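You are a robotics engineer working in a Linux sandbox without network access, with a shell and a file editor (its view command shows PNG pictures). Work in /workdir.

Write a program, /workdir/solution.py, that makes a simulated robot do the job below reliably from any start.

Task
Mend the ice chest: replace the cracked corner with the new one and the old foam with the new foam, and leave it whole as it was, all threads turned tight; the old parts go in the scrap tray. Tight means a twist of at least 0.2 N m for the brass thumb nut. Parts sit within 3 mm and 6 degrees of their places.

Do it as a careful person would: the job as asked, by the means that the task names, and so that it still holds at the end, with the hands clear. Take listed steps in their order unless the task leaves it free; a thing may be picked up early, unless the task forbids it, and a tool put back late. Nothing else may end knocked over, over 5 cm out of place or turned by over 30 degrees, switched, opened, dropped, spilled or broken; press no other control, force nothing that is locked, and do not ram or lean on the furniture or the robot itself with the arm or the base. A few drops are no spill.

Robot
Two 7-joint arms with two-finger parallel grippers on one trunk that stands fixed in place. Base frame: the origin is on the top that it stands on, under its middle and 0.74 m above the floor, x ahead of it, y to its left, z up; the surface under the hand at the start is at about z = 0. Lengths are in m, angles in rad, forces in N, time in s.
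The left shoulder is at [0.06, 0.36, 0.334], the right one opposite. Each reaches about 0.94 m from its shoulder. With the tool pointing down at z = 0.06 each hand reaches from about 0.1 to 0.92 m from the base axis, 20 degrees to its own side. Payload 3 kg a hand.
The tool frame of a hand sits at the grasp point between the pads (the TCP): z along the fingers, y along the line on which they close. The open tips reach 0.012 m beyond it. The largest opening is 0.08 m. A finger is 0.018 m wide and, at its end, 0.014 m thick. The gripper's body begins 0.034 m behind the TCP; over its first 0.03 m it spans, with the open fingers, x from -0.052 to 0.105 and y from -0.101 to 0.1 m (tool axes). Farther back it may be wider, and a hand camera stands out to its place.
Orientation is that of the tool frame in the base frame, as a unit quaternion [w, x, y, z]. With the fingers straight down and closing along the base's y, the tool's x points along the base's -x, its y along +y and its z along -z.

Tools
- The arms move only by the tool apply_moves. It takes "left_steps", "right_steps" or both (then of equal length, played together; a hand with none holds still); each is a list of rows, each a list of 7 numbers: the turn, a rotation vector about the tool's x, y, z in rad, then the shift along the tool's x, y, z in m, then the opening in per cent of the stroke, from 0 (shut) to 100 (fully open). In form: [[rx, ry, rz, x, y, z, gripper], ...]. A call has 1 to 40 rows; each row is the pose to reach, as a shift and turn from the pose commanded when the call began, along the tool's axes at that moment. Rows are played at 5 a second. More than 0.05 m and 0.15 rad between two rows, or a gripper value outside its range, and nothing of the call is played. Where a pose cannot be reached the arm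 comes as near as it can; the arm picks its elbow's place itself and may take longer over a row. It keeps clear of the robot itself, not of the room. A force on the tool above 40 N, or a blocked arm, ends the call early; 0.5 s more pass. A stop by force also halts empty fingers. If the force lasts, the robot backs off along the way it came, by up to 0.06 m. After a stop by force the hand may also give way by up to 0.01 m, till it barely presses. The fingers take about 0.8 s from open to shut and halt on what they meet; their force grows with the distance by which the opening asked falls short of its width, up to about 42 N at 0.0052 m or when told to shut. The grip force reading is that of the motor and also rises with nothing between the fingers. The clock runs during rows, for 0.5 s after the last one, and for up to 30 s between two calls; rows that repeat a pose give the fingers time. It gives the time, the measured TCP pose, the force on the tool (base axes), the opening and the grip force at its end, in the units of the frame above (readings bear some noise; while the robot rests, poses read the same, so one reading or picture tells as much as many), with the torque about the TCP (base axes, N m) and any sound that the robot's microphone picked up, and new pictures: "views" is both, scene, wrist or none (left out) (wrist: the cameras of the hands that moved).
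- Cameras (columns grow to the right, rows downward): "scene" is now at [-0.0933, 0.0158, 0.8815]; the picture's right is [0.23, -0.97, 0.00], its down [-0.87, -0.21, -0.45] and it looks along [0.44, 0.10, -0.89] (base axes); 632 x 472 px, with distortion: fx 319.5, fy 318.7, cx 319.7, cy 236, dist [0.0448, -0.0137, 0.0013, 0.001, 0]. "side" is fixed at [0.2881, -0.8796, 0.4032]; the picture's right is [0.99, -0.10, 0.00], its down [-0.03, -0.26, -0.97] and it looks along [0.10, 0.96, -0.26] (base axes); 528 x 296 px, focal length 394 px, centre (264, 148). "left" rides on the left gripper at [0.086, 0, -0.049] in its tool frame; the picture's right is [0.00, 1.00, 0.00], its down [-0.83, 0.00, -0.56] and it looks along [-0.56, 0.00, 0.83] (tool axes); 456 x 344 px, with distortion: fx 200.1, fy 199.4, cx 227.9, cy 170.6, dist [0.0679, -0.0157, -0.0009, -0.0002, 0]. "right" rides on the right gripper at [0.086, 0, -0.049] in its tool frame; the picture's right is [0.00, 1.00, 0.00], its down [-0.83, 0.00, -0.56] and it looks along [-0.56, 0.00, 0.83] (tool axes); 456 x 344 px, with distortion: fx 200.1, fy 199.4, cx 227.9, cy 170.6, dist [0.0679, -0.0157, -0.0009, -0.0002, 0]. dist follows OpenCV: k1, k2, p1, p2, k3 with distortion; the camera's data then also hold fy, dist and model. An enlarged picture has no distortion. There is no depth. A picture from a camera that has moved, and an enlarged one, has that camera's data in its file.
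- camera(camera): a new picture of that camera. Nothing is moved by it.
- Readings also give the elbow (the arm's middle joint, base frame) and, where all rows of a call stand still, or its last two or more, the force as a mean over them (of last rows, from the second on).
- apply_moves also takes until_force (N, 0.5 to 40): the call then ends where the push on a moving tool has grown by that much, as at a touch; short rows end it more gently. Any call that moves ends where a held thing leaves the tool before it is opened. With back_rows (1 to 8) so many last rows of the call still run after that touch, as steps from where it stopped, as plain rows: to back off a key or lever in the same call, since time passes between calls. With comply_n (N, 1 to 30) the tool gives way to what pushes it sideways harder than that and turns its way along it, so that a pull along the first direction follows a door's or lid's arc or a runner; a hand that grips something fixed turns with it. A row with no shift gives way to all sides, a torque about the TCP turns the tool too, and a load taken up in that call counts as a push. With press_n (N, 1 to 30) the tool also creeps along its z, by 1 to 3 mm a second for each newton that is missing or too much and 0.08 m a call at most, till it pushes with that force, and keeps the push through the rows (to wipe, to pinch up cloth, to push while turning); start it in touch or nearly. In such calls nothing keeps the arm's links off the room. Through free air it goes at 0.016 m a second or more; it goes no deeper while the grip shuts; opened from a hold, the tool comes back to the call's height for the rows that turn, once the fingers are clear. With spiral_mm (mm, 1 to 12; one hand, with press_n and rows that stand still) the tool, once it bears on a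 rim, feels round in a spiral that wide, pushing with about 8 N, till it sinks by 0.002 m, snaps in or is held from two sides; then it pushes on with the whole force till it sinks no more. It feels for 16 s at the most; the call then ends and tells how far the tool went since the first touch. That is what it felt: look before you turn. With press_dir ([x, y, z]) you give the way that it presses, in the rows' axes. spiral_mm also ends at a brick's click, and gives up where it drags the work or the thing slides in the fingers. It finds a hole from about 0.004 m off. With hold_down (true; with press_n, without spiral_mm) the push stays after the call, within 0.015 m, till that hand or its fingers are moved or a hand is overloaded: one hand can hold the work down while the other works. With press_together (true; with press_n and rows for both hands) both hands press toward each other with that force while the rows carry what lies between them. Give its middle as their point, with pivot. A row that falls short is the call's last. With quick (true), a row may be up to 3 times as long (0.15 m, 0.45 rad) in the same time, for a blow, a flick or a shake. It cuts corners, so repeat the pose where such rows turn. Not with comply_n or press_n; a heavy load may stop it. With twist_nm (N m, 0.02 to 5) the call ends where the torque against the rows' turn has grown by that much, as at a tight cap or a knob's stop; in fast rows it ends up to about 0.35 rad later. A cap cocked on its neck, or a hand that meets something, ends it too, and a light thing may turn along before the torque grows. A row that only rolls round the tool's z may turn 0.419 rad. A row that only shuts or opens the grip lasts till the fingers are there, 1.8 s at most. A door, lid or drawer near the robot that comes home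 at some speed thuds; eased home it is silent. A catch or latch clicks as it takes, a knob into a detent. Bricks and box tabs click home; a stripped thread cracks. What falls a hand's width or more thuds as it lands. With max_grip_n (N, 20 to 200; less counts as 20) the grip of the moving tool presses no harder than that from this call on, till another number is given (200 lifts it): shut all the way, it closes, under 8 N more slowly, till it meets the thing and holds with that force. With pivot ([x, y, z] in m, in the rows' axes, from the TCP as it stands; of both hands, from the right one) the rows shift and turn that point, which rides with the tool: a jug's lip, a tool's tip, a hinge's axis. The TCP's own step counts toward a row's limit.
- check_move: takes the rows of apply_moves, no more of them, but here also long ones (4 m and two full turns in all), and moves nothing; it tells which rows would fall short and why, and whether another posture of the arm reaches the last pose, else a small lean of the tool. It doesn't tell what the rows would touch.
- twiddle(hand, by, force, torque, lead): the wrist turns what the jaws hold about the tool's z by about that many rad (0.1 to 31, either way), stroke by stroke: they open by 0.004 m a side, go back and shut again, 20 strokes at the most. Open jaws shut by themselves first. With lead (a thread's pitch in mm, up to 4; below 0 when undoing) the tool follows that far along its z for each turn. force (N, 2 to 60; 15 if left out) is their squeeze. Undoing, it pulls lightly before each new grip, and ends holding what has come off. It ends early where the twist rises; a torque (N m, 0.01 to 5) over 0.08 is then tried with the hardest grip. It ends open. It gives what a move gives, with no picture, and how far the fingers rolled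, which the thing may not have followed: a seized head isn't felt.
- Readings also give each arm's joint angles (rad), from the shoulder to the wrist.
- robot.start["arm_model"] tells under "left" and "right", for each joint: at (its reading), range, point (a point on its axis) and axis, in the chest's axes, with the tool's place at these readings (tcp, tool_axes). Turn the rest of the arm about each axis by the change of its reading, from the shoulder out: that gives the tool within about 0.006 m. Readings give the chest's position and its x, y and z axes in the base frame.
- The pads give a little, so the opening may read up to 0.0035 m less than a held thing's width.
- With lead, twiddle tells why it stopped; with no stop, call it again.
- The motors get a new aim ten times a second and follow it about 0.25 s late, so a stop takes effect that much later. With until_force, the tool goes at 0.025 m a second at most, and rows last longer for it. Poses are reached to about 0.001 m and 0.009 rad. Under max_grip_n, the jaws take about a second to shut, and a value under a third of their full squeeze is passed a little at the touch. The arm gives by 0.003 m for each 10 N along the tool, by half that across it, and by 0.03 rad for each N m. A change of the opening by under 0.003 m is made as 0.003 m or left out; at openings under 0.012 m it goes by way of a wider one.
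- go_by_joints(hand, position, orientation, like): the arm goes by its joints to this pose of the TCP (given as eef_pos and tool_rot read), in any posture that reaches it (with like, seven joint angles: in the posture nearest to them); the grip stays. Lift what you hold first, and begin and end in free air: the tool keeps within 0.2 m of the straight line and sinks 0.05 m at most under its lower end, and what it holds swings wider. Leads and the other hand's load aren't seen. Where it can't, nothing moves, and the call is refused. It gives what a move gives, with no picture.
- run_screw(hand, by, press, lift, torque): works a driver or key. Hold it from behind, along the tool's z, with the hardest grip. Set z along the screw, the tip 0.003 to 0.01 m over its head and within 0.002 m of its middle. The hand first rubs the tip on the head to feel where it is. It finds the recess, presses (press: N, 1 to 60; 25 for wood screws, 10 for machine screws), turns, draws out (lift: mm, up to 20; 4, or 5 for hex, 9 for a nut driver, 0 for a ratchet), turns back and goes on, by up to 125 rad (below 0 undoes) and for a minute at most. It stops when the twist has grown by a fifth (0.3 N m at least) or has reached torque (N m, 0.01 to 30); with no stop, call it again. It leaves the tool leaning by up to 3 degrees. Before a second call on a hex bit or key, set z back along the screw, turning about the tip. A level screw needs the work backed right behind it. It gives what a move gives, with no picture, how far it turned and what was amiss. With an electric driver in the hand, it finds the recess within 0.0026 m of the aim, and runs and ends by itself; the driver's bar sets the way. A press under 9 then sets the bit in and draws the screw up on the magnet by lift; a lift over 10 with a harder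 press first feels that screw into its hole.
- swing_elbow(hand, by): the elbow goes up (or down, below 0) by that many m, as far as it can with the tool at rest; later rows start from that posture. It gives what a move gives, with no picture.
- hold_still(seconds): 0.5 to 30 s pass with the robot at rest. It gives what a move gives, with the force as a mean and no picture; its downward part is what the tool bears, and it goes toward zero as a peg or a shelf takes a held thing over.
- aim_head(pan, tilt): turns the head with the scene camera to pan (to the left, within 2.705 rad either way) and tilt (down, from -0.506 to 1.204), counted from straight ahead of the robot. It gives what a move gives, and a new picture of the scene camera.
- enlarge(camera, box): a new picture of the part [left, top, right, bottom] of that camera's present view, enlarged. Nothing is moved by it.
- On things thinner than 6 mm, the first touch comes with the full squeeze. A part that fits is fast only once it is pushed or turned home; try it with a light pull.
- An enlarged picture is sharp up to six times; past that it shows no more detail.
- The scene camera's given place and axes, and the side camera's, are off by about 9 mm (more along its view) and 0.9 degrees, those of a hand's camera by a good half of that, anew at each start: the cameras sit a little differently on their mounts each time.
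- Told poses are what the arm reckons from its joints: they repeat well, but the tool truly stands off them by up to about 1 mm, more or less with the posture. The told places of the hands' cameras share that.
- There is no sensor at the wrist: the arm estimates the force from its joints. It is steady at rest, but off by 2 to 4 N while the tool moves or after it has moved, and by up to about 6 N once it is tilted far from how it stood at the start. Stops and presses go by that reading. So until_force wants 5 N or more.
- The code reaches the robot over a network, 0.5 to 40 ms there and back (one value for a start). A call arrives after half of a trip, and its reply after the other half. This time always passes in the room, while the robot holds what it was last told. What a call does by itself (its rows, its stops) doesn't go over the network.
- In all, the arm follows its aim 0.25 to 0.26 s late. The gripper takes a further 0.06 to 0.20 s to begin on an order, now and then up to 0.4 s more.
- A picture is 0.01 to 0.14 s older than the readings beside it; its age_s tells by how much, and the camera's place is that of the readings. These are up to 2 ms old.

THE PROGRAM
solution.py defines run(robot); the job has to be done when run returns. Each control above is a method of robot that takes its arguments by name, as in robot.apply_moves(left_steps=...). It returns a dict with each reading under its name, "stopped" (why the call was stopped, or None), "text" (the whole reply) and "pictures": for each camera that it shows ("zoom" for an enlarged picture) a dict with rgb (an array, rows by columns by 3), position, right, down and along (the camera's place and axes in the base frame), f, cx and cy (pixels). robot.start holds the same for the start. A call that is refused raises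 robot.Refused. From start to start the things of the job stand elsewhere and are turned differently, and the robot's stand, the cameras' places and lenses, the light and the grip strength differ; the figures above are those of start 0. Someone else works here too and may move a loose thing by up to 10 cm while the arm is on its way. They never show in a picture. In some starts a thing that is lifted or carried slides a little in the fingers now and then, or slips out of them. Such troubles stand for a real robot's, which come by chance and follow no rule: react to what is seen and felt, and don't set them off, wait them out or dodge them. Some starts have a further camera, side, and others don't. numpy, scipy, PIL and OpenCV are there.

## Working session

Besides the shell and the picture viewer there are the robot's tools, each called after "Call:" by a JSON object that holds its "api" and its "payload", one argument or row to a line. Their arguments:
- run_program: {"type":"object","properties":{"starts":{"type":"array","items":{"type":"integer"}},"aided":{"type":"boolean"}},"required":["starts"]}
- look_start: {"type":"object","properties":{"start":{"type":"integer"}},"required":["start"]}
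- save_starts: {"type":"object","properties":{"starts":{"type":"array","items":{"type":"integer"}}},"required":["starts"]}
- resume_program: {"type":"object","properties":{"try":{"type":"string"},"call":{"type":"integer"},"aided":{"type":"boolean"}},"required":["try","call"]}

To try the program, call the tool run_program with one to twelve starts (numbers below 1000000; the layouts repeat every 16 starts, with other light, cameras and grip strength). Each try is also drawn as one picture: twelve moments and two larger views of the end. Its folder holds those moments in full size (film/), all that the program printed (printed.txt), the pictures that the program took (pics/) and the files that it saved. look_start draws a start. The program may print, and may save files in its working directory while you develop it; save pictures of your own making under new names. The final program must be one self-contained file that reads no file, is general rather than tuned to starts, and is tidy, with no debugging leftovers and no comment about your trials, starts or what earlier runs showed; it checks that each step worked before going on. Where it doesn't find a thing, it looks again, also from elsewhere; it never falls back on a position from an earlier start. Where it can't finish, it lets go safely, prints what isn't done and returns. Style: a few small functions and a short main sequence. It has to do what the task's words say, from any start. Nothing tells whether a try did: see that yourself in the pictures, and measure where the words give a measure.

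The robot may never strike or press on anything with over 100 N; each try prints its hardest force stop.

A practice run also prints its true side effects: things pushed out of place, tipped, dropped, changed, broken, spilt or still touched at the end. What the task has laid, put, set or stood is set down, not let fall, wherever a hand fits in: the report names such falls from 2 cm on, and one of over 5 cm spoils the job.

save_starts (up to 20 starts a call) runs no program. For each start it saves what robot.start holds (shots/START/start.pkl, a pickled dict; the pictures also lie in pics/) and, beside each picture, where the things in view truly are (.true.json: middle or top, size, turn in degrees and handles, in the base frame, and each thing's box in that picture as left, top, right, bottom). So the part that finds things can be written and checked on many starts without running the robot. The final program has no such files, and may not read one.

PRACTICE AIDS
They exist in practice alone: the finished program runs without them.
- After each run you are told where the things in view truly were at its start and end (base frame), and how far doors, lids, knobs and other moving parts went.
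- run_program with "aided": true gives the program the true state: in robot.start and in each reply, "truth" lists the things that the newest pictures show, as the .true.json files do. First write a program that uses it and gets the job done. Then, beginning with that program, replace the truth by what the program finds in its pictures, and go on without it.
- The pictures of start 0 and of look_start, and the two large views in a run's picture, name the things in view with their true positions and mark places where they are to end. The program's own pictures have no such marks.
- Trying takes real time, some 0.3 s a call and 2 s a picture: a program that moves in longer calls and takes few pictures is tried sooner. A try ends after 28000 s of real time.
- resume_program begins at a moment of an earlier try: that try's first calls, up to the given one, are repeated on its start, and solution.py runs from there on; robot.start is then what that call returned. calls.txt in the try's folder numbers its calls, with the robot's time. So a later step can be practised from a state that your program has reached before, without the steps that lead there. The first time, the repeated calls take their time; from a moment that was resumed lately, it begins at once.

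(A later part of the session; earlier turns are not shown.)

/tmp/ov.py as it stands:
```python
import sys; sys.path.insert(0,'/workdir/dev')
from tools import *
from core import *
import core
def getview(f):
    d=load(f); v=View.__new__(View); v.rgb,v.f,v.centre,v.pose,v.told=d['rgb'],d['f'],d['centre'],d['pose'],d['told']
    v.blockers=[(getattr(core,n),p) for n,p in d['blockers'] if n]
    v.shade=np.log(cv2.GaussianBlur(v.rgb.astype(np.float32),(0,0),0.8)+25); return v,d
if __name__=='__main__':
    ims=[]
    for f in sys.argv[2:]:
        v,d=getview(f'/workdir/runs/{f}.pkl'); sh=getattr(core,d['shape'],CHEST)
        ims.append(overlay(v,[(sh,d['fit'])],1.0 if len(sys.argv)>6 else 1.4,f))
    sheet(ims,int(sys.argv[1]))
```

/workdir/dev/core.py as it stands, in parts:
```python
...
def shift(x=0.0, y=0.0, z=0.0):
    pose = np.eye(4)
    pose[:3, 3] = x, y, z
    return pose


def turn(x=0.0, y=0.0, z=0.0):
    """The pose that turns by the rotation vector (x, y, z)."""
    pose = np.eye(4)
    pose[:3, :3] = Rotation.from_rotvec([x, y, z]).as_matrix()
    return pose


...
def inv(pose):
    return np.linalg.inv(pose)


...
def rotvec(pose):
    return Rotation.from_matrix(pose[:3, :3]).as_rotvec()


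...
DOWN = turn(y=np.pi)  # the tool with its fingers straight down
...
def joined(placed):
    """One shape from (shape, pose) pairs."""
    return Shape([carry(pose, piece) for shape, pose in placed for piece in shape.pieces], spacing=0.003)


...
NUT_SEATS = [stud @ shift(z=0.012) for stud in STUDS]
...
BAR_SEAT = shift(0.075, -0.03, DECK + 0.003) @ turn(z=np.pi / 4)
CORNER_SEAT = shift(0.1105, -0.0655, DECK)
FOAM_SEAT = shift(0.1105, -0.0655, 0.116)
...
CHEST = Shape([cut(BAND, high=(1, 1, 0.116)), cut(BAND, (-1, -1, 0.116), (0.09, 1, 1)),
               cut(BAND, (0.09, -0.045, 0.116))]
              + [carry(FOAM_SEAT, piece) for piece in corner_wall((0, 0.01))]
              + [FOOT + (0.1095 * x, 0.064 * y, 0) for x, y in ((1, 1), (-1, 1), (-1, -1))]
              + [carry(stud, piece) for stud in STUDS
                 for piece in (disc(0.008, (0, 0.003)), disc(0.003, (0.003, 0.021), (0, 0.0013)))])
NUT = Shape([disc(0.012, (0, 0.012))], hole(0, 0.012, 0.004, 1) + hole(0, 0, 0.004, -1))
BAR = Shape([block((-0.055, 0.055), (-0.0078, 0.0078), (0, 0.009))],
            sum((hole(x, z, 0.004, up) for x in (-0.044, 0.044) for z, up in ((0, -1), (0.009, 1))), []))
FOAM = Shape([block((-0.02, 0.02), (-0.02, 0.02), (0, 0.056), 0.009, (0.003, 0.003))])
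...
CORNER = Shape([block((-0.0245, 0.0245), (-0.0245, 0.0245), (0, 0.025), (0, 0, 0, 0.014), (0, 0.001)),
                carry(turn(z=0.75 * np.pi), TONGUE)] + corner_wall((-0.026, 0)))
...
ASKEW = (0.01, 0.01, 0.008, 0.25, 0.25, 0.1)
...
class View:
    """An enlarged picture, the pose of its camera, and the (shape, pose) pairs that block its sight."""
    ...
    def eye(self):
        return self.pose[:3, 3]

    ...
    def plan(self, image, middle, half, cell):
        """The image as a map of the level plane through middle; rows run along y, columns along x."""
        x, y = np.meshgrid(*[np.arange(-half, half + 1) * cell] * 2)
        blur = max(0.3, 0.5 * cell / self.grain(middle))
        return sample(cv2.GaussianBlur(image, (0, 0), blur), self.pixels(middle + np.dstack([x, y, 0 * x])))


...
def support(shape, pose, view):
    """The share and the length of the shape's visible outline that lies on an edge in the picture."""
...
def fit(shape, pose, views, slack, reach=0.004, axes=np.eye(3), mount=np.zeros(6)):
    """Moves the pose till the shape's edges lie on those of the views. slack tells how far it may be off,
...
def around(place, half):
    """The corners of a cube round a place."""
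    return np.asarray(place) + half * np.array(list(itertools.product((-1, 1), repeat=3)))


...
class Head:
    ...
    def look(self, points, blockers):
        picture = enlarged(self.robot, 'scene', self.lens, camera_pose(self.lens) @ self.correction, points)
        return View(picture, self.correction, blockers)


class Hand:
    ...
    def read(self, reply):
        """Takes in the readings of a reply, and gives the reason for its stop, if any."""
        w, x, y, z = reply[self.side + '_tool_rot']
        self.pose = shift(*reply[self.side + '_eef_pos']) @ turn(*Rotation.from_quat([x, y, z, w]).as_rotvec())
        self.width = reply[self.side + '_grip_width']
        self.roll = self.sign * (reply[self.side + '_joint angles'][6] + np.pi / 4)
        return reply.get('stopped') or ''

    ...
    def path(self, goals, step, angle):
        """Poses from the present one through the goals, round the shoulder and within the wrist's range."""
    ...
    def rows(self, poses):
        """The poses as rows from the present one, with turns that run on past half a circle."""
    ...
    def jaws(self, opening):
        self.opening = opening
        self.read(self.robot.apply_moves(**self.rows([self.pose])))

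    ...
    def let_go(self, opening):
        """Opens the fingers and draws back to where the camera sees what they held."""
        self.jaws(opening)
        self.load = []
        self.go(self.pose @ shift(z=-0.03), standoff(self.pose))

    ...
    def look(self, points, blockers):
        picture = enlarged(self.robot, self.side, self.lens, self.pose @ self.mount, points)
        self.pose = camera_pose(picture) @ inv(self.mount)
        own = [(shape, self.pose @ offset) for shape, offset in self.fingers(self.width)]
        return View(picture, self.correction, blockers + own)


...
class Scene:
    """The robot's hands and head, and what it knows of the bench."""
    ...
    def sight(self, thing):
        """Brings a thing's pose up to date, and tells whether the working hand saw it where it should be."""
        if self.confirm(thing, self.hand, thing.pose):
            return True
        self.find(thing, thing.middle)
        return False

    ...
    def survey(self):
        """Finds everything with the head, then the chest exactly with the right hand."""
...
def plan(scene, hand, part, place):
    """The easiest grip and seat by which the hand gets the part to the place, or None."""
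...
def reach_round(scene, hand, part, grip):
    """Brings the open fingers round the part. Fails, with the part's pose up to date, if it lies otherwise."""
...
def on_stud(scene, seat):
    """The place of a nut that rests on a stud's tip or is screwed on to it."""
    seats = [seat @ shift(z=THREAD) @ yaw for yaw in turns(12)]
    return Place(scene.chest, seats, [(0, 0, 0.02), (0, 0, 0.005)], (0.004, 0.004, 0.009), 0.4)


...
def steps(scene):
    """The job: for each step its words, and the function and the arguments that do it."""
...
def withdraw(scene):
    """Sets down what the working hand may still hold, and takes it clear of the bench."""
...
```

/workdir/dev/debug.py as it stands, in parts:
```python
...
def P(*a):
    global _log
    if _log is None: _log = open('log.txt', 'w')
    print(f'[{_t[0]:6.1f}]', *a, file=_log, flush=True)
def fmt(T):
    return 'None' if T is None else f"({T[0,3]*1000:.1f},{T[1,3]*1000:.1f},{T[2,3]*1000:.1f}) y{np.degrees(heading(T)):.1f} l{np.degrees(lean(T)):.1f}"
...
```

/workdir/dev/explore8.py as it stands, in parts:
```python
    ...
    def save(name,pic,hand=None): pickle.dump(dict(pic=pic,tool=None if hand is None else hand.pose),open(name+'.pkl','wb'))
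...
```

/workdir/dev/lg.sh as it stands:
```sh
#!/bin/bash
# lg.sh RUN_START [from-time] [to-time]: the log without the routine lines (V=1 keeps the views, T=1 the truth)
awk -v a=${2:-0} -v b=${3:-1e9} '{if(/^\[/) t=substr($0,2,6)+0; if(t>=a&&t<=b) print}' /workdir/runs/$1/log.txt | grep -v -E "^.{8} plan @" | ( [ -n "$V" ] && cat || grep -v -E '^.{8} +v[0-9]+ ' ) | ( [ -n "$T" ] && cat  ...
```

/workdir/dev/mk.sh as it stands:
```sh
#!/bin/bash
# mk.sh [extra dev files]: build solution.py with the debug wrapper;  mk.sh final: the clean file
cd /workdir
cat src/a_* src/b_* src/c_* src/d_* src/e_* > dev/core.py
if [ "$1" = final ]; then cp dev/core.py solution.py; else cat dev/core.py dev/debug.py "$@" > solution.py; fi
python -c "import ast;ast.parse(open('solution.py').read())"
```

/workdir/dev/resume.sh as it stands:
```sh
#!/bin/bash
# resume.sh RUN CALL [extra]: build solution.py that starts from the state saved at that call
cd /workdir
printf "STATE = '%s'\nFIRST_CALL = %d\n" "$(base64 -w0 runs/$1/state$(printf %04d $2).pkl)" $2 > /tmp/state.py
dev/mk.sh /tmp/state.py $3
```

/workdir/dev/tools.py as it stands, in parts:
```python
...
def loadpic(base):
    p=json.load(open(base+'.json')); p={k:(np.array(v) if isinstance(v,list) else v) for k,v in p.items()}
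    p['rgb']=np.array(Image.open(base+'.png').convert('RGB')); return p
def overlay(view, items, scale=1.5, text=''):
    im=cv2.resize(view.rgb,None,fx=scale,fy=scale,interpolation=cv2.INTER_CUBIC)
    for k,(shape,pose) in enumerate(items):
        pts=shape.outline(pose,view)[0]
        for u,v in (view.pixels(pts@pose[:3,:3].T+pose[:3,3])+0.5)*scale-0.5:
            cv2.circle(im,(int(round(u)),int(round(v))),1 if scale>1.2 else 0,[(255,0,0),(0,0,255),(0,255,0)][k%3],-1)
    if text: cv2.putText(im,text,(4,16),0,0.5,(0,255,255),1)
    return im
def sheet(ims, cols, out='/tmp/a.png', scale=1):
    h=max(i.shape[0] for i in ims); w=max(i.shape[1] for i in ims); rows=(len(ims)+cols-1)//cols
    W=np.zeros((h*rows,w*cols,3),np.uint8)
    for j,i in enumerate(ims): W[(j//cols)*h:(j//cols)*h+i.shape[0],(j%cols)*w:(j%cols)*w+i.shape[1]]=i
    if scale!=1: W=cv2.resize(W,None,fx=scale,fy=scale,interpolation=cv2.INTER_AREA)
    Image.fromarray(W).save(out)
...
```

View /workdir/runs/011_start162/film.png

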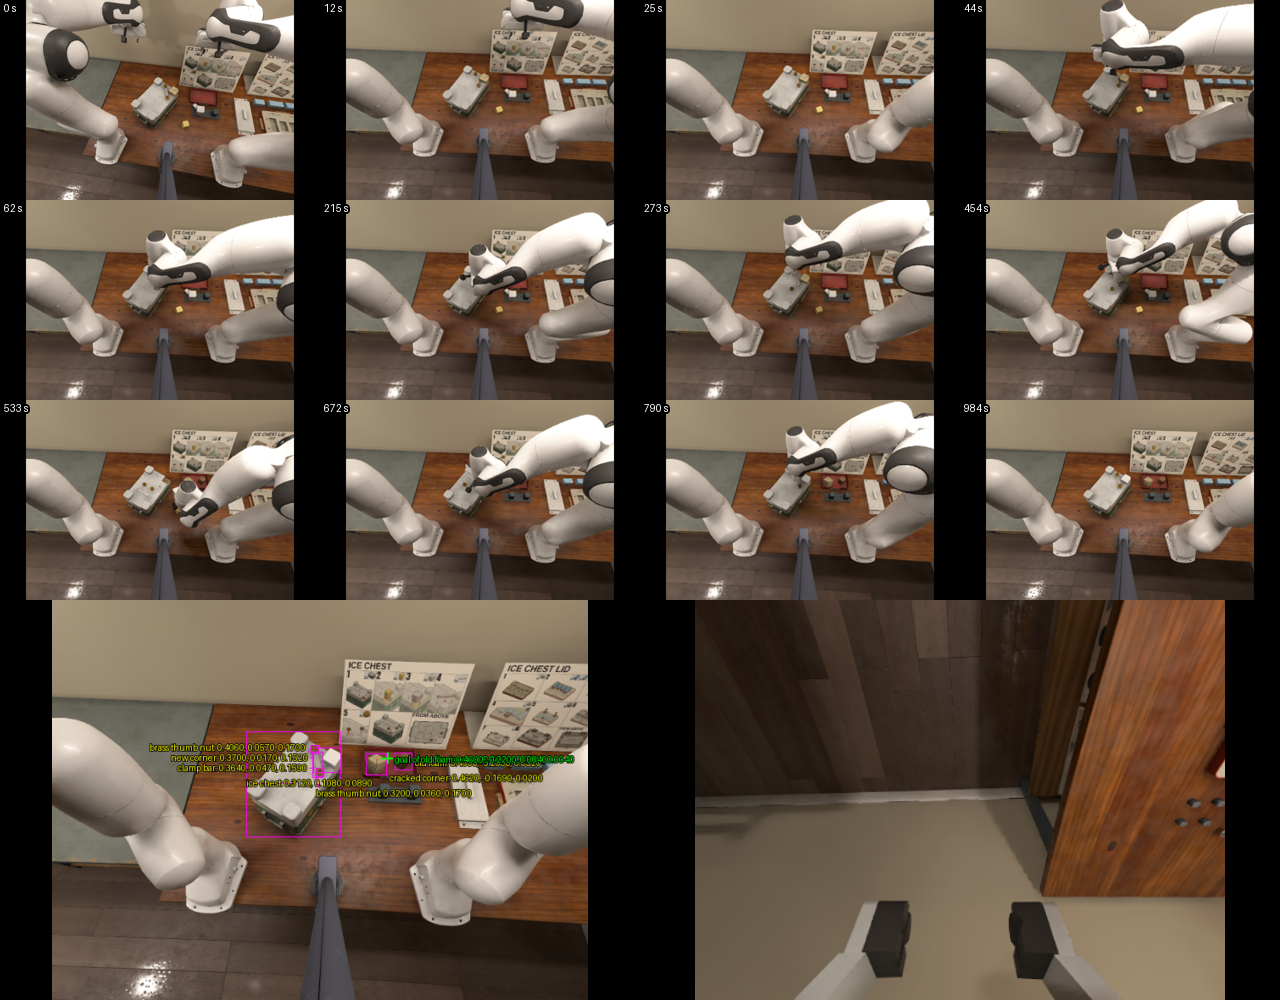

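```bash
cd /workdir; head -45 runs/011_start160/calls.txt | cut -c1-150; ls runs/011_start160/pics | grep png | head -30; for s in 160 161 162 167 168 173; do grep -h "calibrate ->" runs/011_start$s/log.txt; grep -m1 "truth ice chest" runs/011_start$s/log.txt; done
```

```text
1 1.2 s aim_head
2 2.1 s apply_moves
3 3.7 s go_by_joints
4 6.3 s go_by_joints
5 9.5 s go_by_joints
6 10.4 s apply_moves
7 13.1 s go_by_joints
8 15.3 s go_by_joints
9 17.8 s go_by_joints
10 19.9 s go_by_joints
11 19.9 s enlarge
12 20.0 s enlarge
13 22.2 s enlarge
14 22.2 s enlarge
15 23.9 s enlarge
16 24.0 s enlarge
17 25.3 s enlarge
18 26.6 s enlarge
19 26.6 s enlarge
20 26.7 s enlarge
21 27.8 s enlarge
22 28.0 s enlarge
23 28.1 s enlarge
24 31.9 s apply_moves
25 32.7 s go_by_joints
26 35.1 s go_by_joints
27 37.6 s go_by_joints
28 40.1 s go_by_joints
29 40.2 s check_move
30 44.4 s apply_moves
31 44.4 s enlarge
32 44.9 s check_move
33 46.6 s apply_moves
34 46.6 s enlarge
35 46.6 s check_move
36 51.0 s apply_moves
37 51.0 s enlarge
38 51.0 s check_move
39 55.5 s apply_moves
40 55.5 s enlarge
41 56.9 s check_move
42 61.6 s apply_moves
43 61.7 s enlarge
44 61.8 s enlarge
45 62.2 s enlarge
000_left.png
000_right.png
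000_scene.png
000_side.png
001_scene.png
014_zoom.png
015_zoom.png
016_zoom.png
017_zoom.png
018_zoom.png
019_zoom.png
020_zoom.png
022_zoom.png
023_zoom.png
024_zoom.png
025_zoom.png
026_zoom.png
027_zoom.png
038_zoom.png
041_zoom.png
045_zoom.png
048_zoom.png
052_zoom.png
053_zoom.png
054_zoom.png
067_zoom.png
068_zoom.png
073_zoom.png
077_zoom.png
089_zoom.png
[  55.5] calibrate -> right True [ 2.6467 -0.6146 -7.8497] [-0.0996 -0.3049  1.2285] chest (412.7,215.8,0.0) y-96.0 l0.0 
[   1.2]    truth ice chest 0.406 0.22 0.089 -95.0 0
[  58.9] calibrate -> right True [-0.6157 -7.0022 -3.3195] [-0.4441  0.1517  0.1795] chest (220.5,126.9,0.0) y-59.8 l0.0 
[   1.1]    truth ice chest 0.218 0.125 0.089 -59.0 0
[  55.5] calibrate -> right True [-0.645  -4.4389 10.0422] [ 0.2606  0.1446 -0.4119] chest (316.0,119.0,0.0) y-29.1 l0.0 
[   1.1]    truth ice chest 0.314 0.116 0.089 -29.0 0
[  77.6] calibrate -> right False [0. 0. 0.] [0. 0. 0.] chest (339.8,-554.2,0.0) y-177.7 l0.0 
[ 145.3] calibrate -> right False [0. 0. 0.] [0. 0. 0.] chest (604.9,138.2,0.0) y2.5 l0.0 
[ 246.5] calibrate -> right False [0. 0. 0.] [0. 0. 0.] chest (300.9,-354.4,0.0) y177.7 l0.0 
[   1.1]    truth ice chest 0.335 0.203 0.089 -105.0 0
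[  57.0] calibrate -> right True [-0.6192  2.8101  4.7674] [-0.8506  0.2427  0.0601] chest (233.7,144.9,0.0) y-98.9 l0.0 
[   1.1]    truth ice chest 0.231 0.145 0.089 -99.0 0
[  58.3] calibrate -> right True [-2.6214 -4.2286  5.1726] [-0.0733  0.2087  0.3783] chest (348.8,134.4,0.0) y-47.1 l0.0 
[ 628.5] calibrate -> left True [ 4.193   0.6457 -8.5072] [0.5184 0.3476 0.0043] chest (346.0,131.6,0.0) y-47.9 l0.0 
[   1.1]    truth ice chest 0.346 0.132 0.089 -47.0 0
```

```bash
cd /workdir; cat > /tmp/cal1.py <<'EOF'
import sys; sys.path.insert(0,'/workdir/dev')
from tools import *
from core import *
run='/workdir/runs/011_start160/pics/'
pics=[loadpic(run+f'{k:03d}_zoom') for k in (38,41,45,48)]
shape=joined([(CHEST,np.eye(4)),(NUT,NUT_SEATS[0]),(NUT,NUT_SEATS[1]),(BAR,BAR_SEAT),(CORNER,CORNER_SEAT),(FOAM,FOAM_SEAT)])
corr=shift(.0026467,-.0006146,-.0078497)@turn(*np.radians([-0.0996,-0.3049,1.2285]))
views=[View(p,corr) for p in pics]
pose=shift(.4127,.2158)@turn(z=np.radians(-96))
print([support(shape,pose,v) for v in views])
sheet([overlay(v,[(shape,pose)],1.2) for v in views],2)
EOF
python /tmp/cal1.py
```

```text
[(np.float64(0.9030734016941315), np.float64(1.93594472712928)), (np.float64(0.8357356505192817), np.float64(1.3108379449635126)), (np.float64(0.4690301704602342), np.float64(0.9466333108867778)), (np.float64(0.4244808660432326), np.float64(0.5574924472519862))]
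```

View /tmp/a.png

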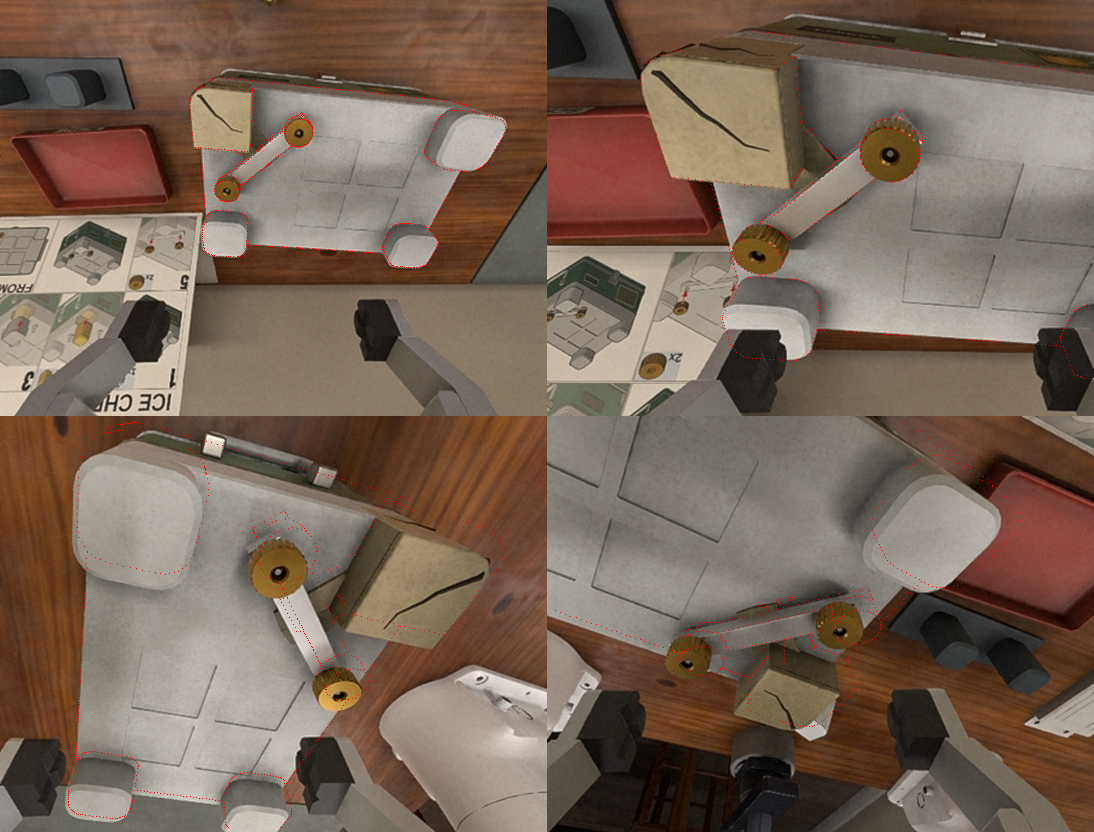

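```bash
cd /workdir; V=1 T=1 W=190 dev/lg.sh 011_start161 520 640 | grep -v -E "nut|clamp|leaflet|ice chest 0|scrap" | head -60; echo; V=1 W=150 dev/lg.sh 011_start167 0 80 | head -30
```

```text
[ 521.8] v22 CORNER cr 0.88 sh 0.88 len 0.307 tint 0.69 (219.5,-2.1,152.0) y-60.2 l0.0
[ 521.8] v22 CORNER cr 0.89 sh 0.89 len 0.311 tint 0.69 (219.7,-2.3,152.2) y-60.2 l0.4
[ 526.9] truth cracked corner 0.225 0.016 0.152 -60.0 0
[ 526.9] take -> True width 0.0488 at (219.5,-1.7,171.2) y119.7 l0.4 
[ 526.9] low_way -> 17 poses, top 0.236 
[ 531.6] truth cracked corner 0.439 -0.177 0.07 -131.0 1
[ 531.6] v23 CORNER cr 0.92 sh 0.92 len 0.228 tint 0.26 (419.0,-178.9,70.1) y-130.9 l0.2
[ 531.6] grip_seen -> width 0.0488 slid [ 2.1 0.2 -0.1] turn [ 0.1 0.1 -0.2] 
[ 531.6] v24 TRAY cr 0.64 sh 0.64 len 0.599 tint 0.29 (441.9,-232.1,0.0) y92.6 l0.0
[ 532.8] truth cracked corner 0.44 -0.182 0.07 -132.0 1
[ 535.4] truth cracked corner 0.441 -0.182 0.03 -132.0 1
[ 535.4] lower -> True off [-0.3711 -0.5165 0.2444] 
[ 536.3] truth cracked corner 0.444 -0.181 0.023 -135.0 15
[ 537.6] truth cracked corner 0.45 -0.18 0.02 -133.0 22
[ 537.6] v25 CORNER cr 0.24 sh 0.27 len 0.101 tint 0.42 (423.8,-180.0,30.0) y-135.7 l0.0
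[ 537.6] find !!!! cracked corner [ 0.4396 -0.1822 0.0295]
[ 537.6] v26 CORNER cr 0.00 sh 0.00 len 0.000 tint 0.00 (219.8,-3.5,152.0) y-59.9 l0.0
[ 537.6] v27 CORNER cr 0.89 sh 0.89 len 0.311 tint 0.52 (431.4,-180.4,28.2) y-135.1 l21.6
[ 537.6] v27 CORNER cr 0.94 sh 0.94 len 0.325 tint 0.52 (431.4,-180.5,28.4) y-134.8 l22.5
[ 537.6] spot -> True cracked corner right (431.4,-180.4,28.2) y-135.1 l21.6 
[ 537.6] put -> False (431.4,-180.4,28.2) y-135.1 l21.6 
[ 537.6] move ==== old foam from (219.8,-3.5,116.0) y-59.9 l0.0 | chest: (110.5,-65.5,116.0) y0.0 l0.0
[ 537.6] plan -> right src (219.8,-3.5,165.2) y120.1 l0.0 roll 0.2 dst (444.2,-282.1,53.2) y47.6 l0.0 seat (-50.0,0.0,4.0) y135.0 l0.0 
[ 545.5] truth old foam 0.22 -0.003 0.144 -60.0 0
[ 545.5] v28 FOAM cr 0.87 sh 0.87 len 0.187 tint 0.65 (219.2,-2.6,116.0) y-58.8 l0.0
[ 545.5] v28 FOAM cr 0.88 sh 0.88 len 0.185 tint 0.64 (218.8,-1.8,116.1) y-59.0 l1.5
[ 550.0] truth old foam 0.219 -0.002 0.144 -59.0 0
[ 550.0] take -> True width 0.0337 at (219.7,-2.6,165.5) y121.3 l0.3 
[ 550.0] low_way -> 21 poses, top 0.222 
[ 554.7] truth old foam 0.435 -0.244 0.102 -124.0 1
[ 556.1] truth old foam 0.444 -0.282 0.071 -132.0 1
[ 556.1] v29 FOAM cr 0.96 sh 0.96 len 0.218 tint 0.37 (443.1,-281.3,42.1) y-132.6 l0.3
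[ 556.1] grip_seen -> width 0.0333 slid [0. 0.3 1.6] turn [0.2 0.3 0.1] 
[ 556.1] v30 TRAY cr 0.71 sh 0.71 len 1.061 tint 0.21 (442.5,-231.5,0.0) y92.7 l0.0
[ 557.3] truth old foam 0.445 -0.282 0.072 -132.0 1
[ 559.9] truth old foam 0.445 -0.282 0.032 -132.0 0
[ 559.9] truth long foam block 0.475 -0.725 0.015 0.0 0
[ 559.9] lower -> True off [-0.5175 -0.0137 -0.4138] 
[ 561.9] v31 FOAM cr 0.95 sh 0.95 len 0.239 tint 0.56 (444.4,-281.5,4.0) y-132.5 l0.0
[ 561.9] v31 FOAM cr 0.97 sh 0.97 len 0.244 tint 0.56 (444.7,-281.3,3.5) y-132.5 l0.0
[ 561.9] put -> True (444.4,-281.5,4.0) y-132.5 l0.0 
[ 561.9] move ==== new foam from (415.8,171.6,0.0) y121.7 l0.0
[ 561.9] plan -> right src (415.8,171.6,49.2) y-148.3 l0.0 roll 1.9 dst (219.8,-3.5,165.2) y120.1 l0.0 seat (110.5,-65.5,116.0) y90.0 l0.0 
[ 570.5] v32 FOAM cr 0.96 sh 0.96 len 0.241 tint 0.43 (419.0,168.4,0.0) y120.9 l0.0
[ 570.5] v32 FOAM cr 0.98 sh 0.98 len 0.239 tint 0.43 (419.1,168.6,0.8) y120.7 l0.6
[ 574.9] take -> True width 0.0329 at (418.7,168.3,49.8) y-148.9 l0.0 
[ 574.9] low_way -> 18 poses, top 0.240 
[ 575.9] truth new foam 0.42 0.168 0.066 121.0 0
[ 575.9] #130 apply_moves STOP row 2: the held thing left the tool [0.4192, 0.1682, 0.0876] [1.1, -1.3, -1.8]
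[ 575.9] v33 FOAM cr 0.96 sh 0.96 len 0.219 tint 0.21 (419.1,168.1,38.1) y121.0 l1.0
[ 575.9] grip_seen -> width 0.0329 slid [1.4 0.5 0.3] turn [-0.2 -0.8 0.1] 
[ 575.9] low_way -> 17 poses, top 0.247 
[ 580.7] truth new foam 0.219 -0.006 0.188 30.0 1
[ 580.7] v34 FOAM cr 0.96 sh 0.96 len 0.219 tint 0.37 (218.7,-6.1,159.7) y30.1 l0.5
[ 580.7] grip_seen -> width 0.0329 slid [-0.3 0.2 0.2] turn [-0.2 0.5 0.1] 
[ 580.7] v35 WHOLE cr 0.88 sh 0.88 len 1.189 tint 0.45 (221.4,125.2,0.0) y-59.9 l0.0
[ 582.0] truth new foam 0.221 -0.006 0.189 30.0 1
[ 584.2] truth new foam 0.22 -0.005 0.157 30.0 0
[ 585.1] truth new foam 0.22 -0.003 0.158 30.0 0
[ 586.5] truth new foam 0.221 -0.002 0.144 30.0 0

[ 1.1] find !!!! ice chest None
[ 20.4] v1 WHOLE cr 0.50 sh 0.50 len 1.091 tint 0.75 (333.1,204.4,0.0) y-104.7 l0.0
[ 20.4] v2 WHOLE cr 0.28 sh 0.28 len 0.657 tint 0.50 (-9.6,271.0,0.0) y90.1 l0.0
[ 20.4] v3 WHOLE cr 0.32 sh 0.32 len 0.711 tint 0.55 (-7.5,-402.0,0.0) y-89.9 l0.0
[ 20.4] v4 WHOLE cr 0.18 sh 0.18 len 0.392 tint 0.93 (234.3,641.9,0.0) y-133.0 l0.0
[ 20.4] v5 WHOLE cr 0.38 sh 0.38 len 0.871 tint 0.17 (298.2,-389.7,0.0) y-14.1 l0.0
[ 20.4] v5 WHOLE cr 0.40 sh 0.40 len 0.869 tint 0.46 (323.9,-413.6,0.0) y136.0 l0.0
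[ 20.4] v6 WHOLE cr 0.44 sh 0.44 len 0.943 tint 0.60 (557.0,-231.0,0.0) y-88.8 l0.0
[ 20.4] spot -> False ice chest head (0.0,0.0,0.0) y0.0 l0.0 cpu13
[ 45.1] v7 WHOLE cr 0.44 sh 0.44 len 0.580 tint 0.20 (76.8,-305.3,0.0) y144.3 l0.0
[ 45.1] v8 WHOLE cr 0.63 sh 0.63 len 0.158 tint 0.70 (377.6,-434.4,0.0) y-179.7 l0.0
[ 45.1] spot -> True ice chest right (377.6,-434.4,0.0) y-179.7 l0.0 cpu4
[ 45.1] v9 TRAY cr 0.80 sh 0.80 len 1.726 tint 0.66 (443.9,-200.2,0.0) y-91.4 l0.0
[ 45.1] spot -> True scrap tray head (443.9,-200.2,0.0) y88.6 l0.0 
[ 45.1] v10 STAND cr 0.70 sh 0.70 len 0.820 tint 0.73 (324.1,-190.8,0.0) y-89.9 l0.0
[ 45.1] spot -> True stand head (324.1,-190.8,0.0) y-89.9 l0.0 
[ 45.1] v11 FOAM cr 0.00 sh 0.00 len 0.000 tint 0.00 (266.8,-369.4,116.0) y-179.7 l0.0
[ 45.1] v12 FOAM cr 0.92 sh 0.92 len 0.224 tint 0.66 (284.4,-28.0,0.0) y92.4 l0.0
[ 45.1] v12 FOAM cr 0.94 sh 0.94 len 0.230 tint 0.66 (283.6,-27.8,1.9) y92.4 l0.4
[ 45.1] spot -> True new foam head (284.4,-28.0,0.0) y92.4 l0.0 
[ 45.1] v13 CORNER cr 0.03 sh 0.15 len 0.027 tint 0.85 (270.9,-370.7,152.0) y-176.1 l0.0
[ 45.1] v13 CORNER cr 0.05 sh 0.21 len 0.024 tint 0.84 (271.3,-370.3,147.6) y-177.0 l8.9
[ 45.1] v14 CORNER cr 0.82 sh 0.82 len 0.361 tint 0.89 (129.4,-82.6,24.2) y38.8 l21.6
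[ 45.1] v14 CORNER cr 0.96 sh 0.96 len 0.420 tint 0.90 (126.9,-81.9,32.9) y38.5 l22.0
[ 45.1] spot -> True new corner head (126.9,-81.9,32.9) y38.5 l22.0 
[ 77.6] calibrate -> right False [0. 0. 0.] [0. 0. 0.] chest (339.8,-554.2,0.0) y-177.7 l0.0 
[ 77.6] find !!!! ice chest None
```

```bash
cd /workdir; V=1 T=1 W=190 dev/lg.sh 011_start161 588 700 | grep -v -E "nut|clamp|leaflet|ice chest 0|scrap| cr 0.[0-4]" | head -50; python - <<'EOF'
import sys; sys.path.insert(0,'/tmp')
from ov import *
v,d=getview('/workdir/runs/011_start167/v001.pkl')
shape=joined([(CHEST,np.eye(4)),(NUT,NUT_SEATS[0]),(NUT,NUT_SEATS[1]),(BAR,BAR_SEAT),(CORNER,CORNER_SEAT),(FOAM,FOAM_SEAT)])
ims=[overlay(v,[(shape,d['fit'])],1.2)]
p=fit(shape,d['fit'],[v],ASKEW,0.012); print(fmt(p),support(shape,p,v)); ims.append(overlay(v,[(shape,p)],1.2))
for f in ('011_start161/v039','011_start161/v038'):
    v,d=getview(f'/workdir/runs/{f}.pkl'); ims.append(overlay(v,[(CORNER,d['fit'])],1.4,f))
sheet(ims,2)
EOF
```

```text
[ 588.9] v36 FOAM cr 0.86 sh 0.86 len 0.193 tint 0.60 (219.6,-2.2,116.0) y30.8 l0.0
[ 588.9] put -> True (219.6,-2.2,116.0) y30.8 l0.0 | chest: (109.3,-65.5,116.0) y90.7 l0.0 
[ 588.9] move ==== new corner from (192.9,-245.2,24.2) y99.9 l21.6
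[ 588.9] plan -> right none 
[ 588.9] plan -> right src (185.5,-237.6,47.5) y91.7 l46.3 roll 0.0 dst (415.5,-74.2,54.5) y45.0 l45.0 seat (409.2,-80.4,30.4) y45.0 l15.0 
[ 593.4] v37 CORNER cr 0.90 sh 0.90 len 0.317 tint 0.88 (189.1,-245.2,24.2) y98.7 l21.6
[ 593.4] v37 CORNER cr 0.95 sh 0.95 len 0.339 tint 0.87 (189.3,-245.3,24.8) y98.5 l22.7
[ 598.5] truth new corner 0.179 -0.26 0.016 101.0 22
[ 598.5] take -> True width 0.0488 at (182.2,-238.1,47.3) y90.7 l46.4 
[ 598.5] low_way -> 17 poses, top 0.205 
[ 600.4] truth new corner 0.193 -0.229 0.026 27.0 88
[ 600.4] #148 apply_moves STOP row 5: the held thing left the tool [0.2137, -0.2118, 0.1349] [1.1, 0.2, -0.4]
[ 600.4] grip_seen -> width 0.0192 GONE 
[ 600.4] find !!!! new corner [ 0.2137 -0.2118 0.1349]
[ 600.4] truth new corner 0.194 -0.23 0.026 22.0 91
[ 600.4] truth new corner 0.194 -0.231 0.026 22.0 90
[ 600.4] v39 CORNER cr 0.52 sh 0.52 len 0.276 tint 0.41 (211.3,-224.3,24.5) y23.3 l90.0
[ 600.4] v39 CORNER cr 0.54 sh 0.54 len 0.350 tint 0.38 (207.3,-223.4,35.7) y21.0 l94.1
[ 600.4] v39 CORNER cr 0.62 sh 0.62 len 0.314 tint 0.41 (202.1,-226.8,28.2) y21.1 l92.4
[ 600.4] v42 CORNER cr 0.64 sh 0.64 len 0.140 tint 0.35 (297.0,-127.8,24.5) y-32.1 l90.0
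[ 600.4] v42 CORNER cr 0.71 sh 0.71 len 0.169 tint 0.31 (293.5,-132.7,26.0) y-35.2 l89.0
[ 600.4] v43 CORNER cr 0.58 sh 0.58 len 0.293 tint 0.43 (202.1,-226.8,26.5) y20.8 l92.4
[ 600.4] v44 CORNER cr 0.59 sh 0.59 len 0.116 tint 0.52 (559.8,-373.5,24.2) y-119.2 l21.6
[ 600.4] v44 CORNER cr 0.62 sh 0.62 len 0.132 tint 0.52 (559.1,-376.6,24.9) y-110.1 l20.0
[ 600.4] v45 CORNER cr 0.61 sh 0.61 len 0.136 tint 0.34 (24.4,-270.8,24.5) y-171.2 l90.0
[ 600.4] v45 CORNER cr 0.69 sh 0.69 len 0.156 tint 0.35 (28.0,-271.6,28.5) y-169.1 l88.1
[ 600.4] spot -> False new corner right None cpu28
[ 631.5] v49 CORNER cr 0.55 sh 0.55 len 0.220 tint 0.47 (213.4,-221.6,22.6) y-65.3 l170.5
[ 631.5] v52 CORNER cr 0.58 sh 0.58 len 0.176 tint 0.65 (-6.2,346.7,23.9) y114.2 l90.4
[ 631.5] v52 CORNER cr 0.59 sh 0.59 len 0.222 tint 0.72 (-24.9,381.1,24.5) y28.9 l90.0
[ 631.5] v53 CORNER cr 0.51 sh 0.51 len 0.230 tint 0.57 (562.4,-238.7,28.3) y-0.8 l88.9
[ 631.5] v53 CORNER cr 0.56 sh 0.56 len 0.184 tint 0.58 (535.1,-238.2,19.0) y-95.9 l89.5
[ 631.5] spot -> False new corner right None cpu19
[ 652.4] v59 CORNER cr 0.52 sh 0.52 len 0.245 tint 0.59 (101.5,93.8,180.7) y-54.3 l103.0
[ 652.4] spot -> False new corner right None cpu19
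[ 673.9] v66 CORNER cr 0.54 sh 0.54 len 0.259 tint 0.70 (123.4,164.5,171.0) y-149.3 l88.9
[ 673.9] v67 CORNER cr 0.66 sh 0.66 len 0.197 tint 0.60 (566.3,-242.9,27.1) y-10.5 l85.3
[ 673.9] v68 CORNER cr 0.53 sh 0.53 len 0.372 tint 0.56 (576.8,-89.7,24.5) y92.0 l90.0
[ 673.9] v68 CORNER cr 0.57 sh 0.57 len 0.388 tint 0.57 (583.0,-89.5,20.1) y87.8 l88.9
[ 673.9] v68 CORNER cr 0.61 sh 0.61 len 0.372 tint 0.49 (563.7,-87.7,30.1) y-1.2 l90.4
[ 673.9] spot -> False new corner right None cpu18
[ 696.3] spot -> False new corner right None cpu22
[0.3271 0.1943 0.0061] yaw=-104.75 tilt=0.4 (np.float64(0.842366664282163), np.float64(1.8297467177038418))
```

View /tmp/a.png

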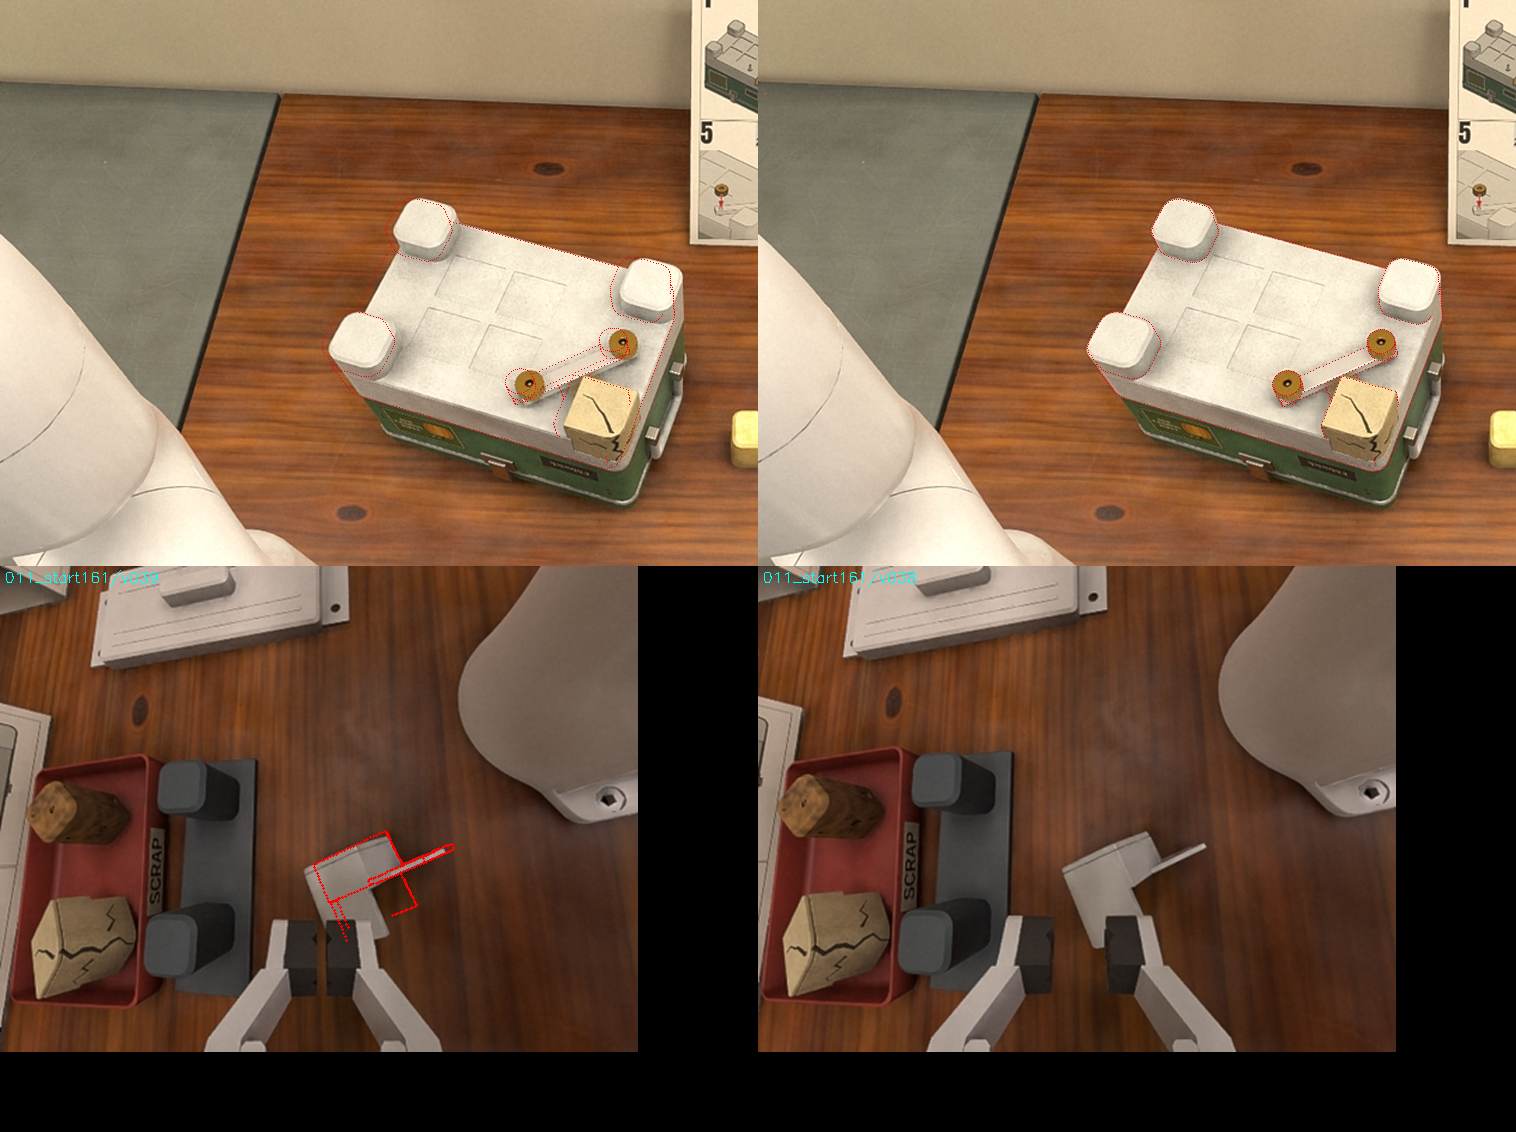

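```bash
cd /workdir; grep -A1 -E "move ==== (old foam|new foam)" runs/011_start162/log.txt | cut -c1-120
cat > dev/x_foam.py <<'EOF'

def dev_run(robot):
    scene = Scene(robot); todo = steps(scene); scene.survey(); hand = scene.right
    def rd(tag):
        r = robot.hold_still(seconds=0.5); hand.read(r)
        P('RD', tag, r['right_grip_width'], r['right_grip_force'], r['right_wrist_force'], r['right_torque'], fmt(hand.pose @ DOWN)); return r
    def pic(tag):
        v = hand.look(around(hand.pose[:3, 3], 0.05), []); Image.fromarray(v.rgb).save(f'x_{tag}.png')
    for k, (_, action, part, where) in enumerate(todo):
        if k < 2:
            way = plan(scene, hand, part, where); reach_round(scene, hand, part, way[0]); rd('open')
            for op in (0.036, 0.033, 0.030, 0.027, 0.024, 0.020):
                hand.jaws(op); rd(op)
                if op in (0.033, 0.027, 0.02): pic(f'{k}_{int(op*1000)}')
            hand.opening = 0; hand.read(robot.apply_moves(**hand.rows([hand.pose]), max_grip_n=20)); rd('shut20'); rd('shut20'); pic(f'{k}_shut20')
            hand.read(robot.apply_moves(**hand.rows([hand.pose]), max_grip_n=200)); rd('shut'); rd('shut'); pic(f'{k}_shut')
            hand.let_go(part.opening); scene.sight(part)
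        action(scene, part, where)
    for n, (nut, seat) in enumerate(zip(scene.nuts, NUT_SEATS)):
        way = plan(scene, hand, nut, on_stud(scene, seat)); reach_round(scene, hand, nut, way[0]); rd('open')
        hand.jaws(0); rd('shut'); p0 = hand.pose
        for a in ([0.03, 0.06, 0.09, 0.12, 0.18, 0.24, 0.3, 0.4, 0.5, 0.4] if n else [-0.03, -0.06, -0.09, -0.12, -0.15, -0.2, -0.3, -0.4, -0.6]):
            r = robot.apply_moves(**hand.rows([p0 @ turn(z=a)] * 3), views='wrist'); hand.read(r)
            P('TURN', a, np.round(rotvec(inv(p0) @ hand.pose)[2], 3), r['right_torque'], r['right_wrist_force'], [(x['name'][:5], x.get('yaw')) for x in r.get('truth', []) if 'nut' in x['name'] or 'ice' in x['name']], [l for l in r['text'].split('\n') if 'sound' in l])
        hand.let_go(nut.opening); scene.sight(scene.chest)
    withdraw(scene)
EOF
```

```text
[ 505.0] move ==== old foam from (377.9,-0.3,116.0) y-30.2 l0.0 | chest: (110.5,-65.5,116.0) y-0.0 l0.0
[ 505.0] plan @108
--
[ 526.8] move ==== new foam from (215.0,-99.2,0.0) y111.8 l0.0
[ 526.8] plan @123
```

```bash
cd /workdir; sed -n 100,112p runs/011_start162/calls.txt; wc -l runs/011_start162/calls.txt; grep -E "twiddle" runs/011_start162/calls.txt | head -4;  grep -E "twiddle" runs/011_start162/log.txt | cut -c1-60 | head -4; dev/resume.sh 011_start162 108 dev/x_foam.py
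```

```text
100 499.0 s enlarge
101 499.1 s enlarge
102 500.2 s apply_moves
103 502.8 s apply_moves
104 503.9 s apply_moves
105 505.0 s apply_moves
106 505.1 s enlarge
107 505.2 s enlarge
108 505.3 s enlarge
109 508.5 s check_move
110 511.2 s apply_moves
111 511.2 s enlarge
112 512.5 s apply_moves
270 runs/011_start162/calls.txt
48 140.1 s twiddle
49 214.8 s twiddle
50 259.1 s twiddle
66 350.0 s twiddle
[ 140.1]    #48 twiddle -31 None -15.9 7 [0.3237, 0.0396, 0.
[ 214.8]    #49 twiddle -31 None -15.708 6 [0.3233, 0.039, 0
[ 259.1]    #50 twiddle -31 it has come off its thread and i
[ 350.0]    #66 twiddle -31 None -15.9 7 [0.4077, 0.0607, 0.
```

Call:
{"api": "resume_program", "payload": {
  "try": "011_start162",
  "call": 108,
  "aided": true
}}

```text
start 162: the program ran to its end; ended at 1078 s after 270 calls; force stops 0; side effects: none; picture: runs/012_start162/film.png
truly, at the start (base frame, m): ice chest middle [0.314, 0.116, 0.089], turned -29.0 degrees; new corner middle [0.343, -0.177, 0.039], turned -90.0 degrees; new foam middle [0.214, -0.098, 0.028], turned 112.0 degrees; clamp bar middle [0.367, 0.056, 0.16], turned 16.0 degrees; brass thumb nut middle [0.325, 0.044, 0.17], turned -29.0 degrees; brass thumb nut middle [0.41, 0.068, 0.17], turned -29.0 degrees; cracked corner middle [0.376, 0.027, 0.152], turned -29.0 degrees; corner scrap top [0.46, -0.22, 0.004], turned -90.0 degrees; chest leaflet middle [0.641, -0.24, 0.133], turned -92.0 degrees; scrap tray middle [0.46, -0.22, 0.015], turned -90.0 degrees
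truly, at the end (base frame, m): ice chest middle [0.311, 0.107, 0.089], turned -32.0 degrees; new corner middle [0.368, 0.016, 0.152], turned -32.0 degrees; new foam middle [0.372, -0.004, 0.144], turned 58.0 degrees; clamp bar middle [0.361, 0.045, 0.159], turned 13.0 degrees; brass thumb nut middle [0.318, 0.035, 0.17], turned -34.0 degrees; brass thumb nut middle [0.403, 0.055, 0.17], turned 131.0 degrees; cracked corner middle [0.462, -0.169, 0.02], turned -138.0 degrees; old foam middle [0.46, -0.269, 0.032], turned -45.0 degrees; corner scrap top [0.46, -0.22, 0.004], turned -90.0 degrees
```

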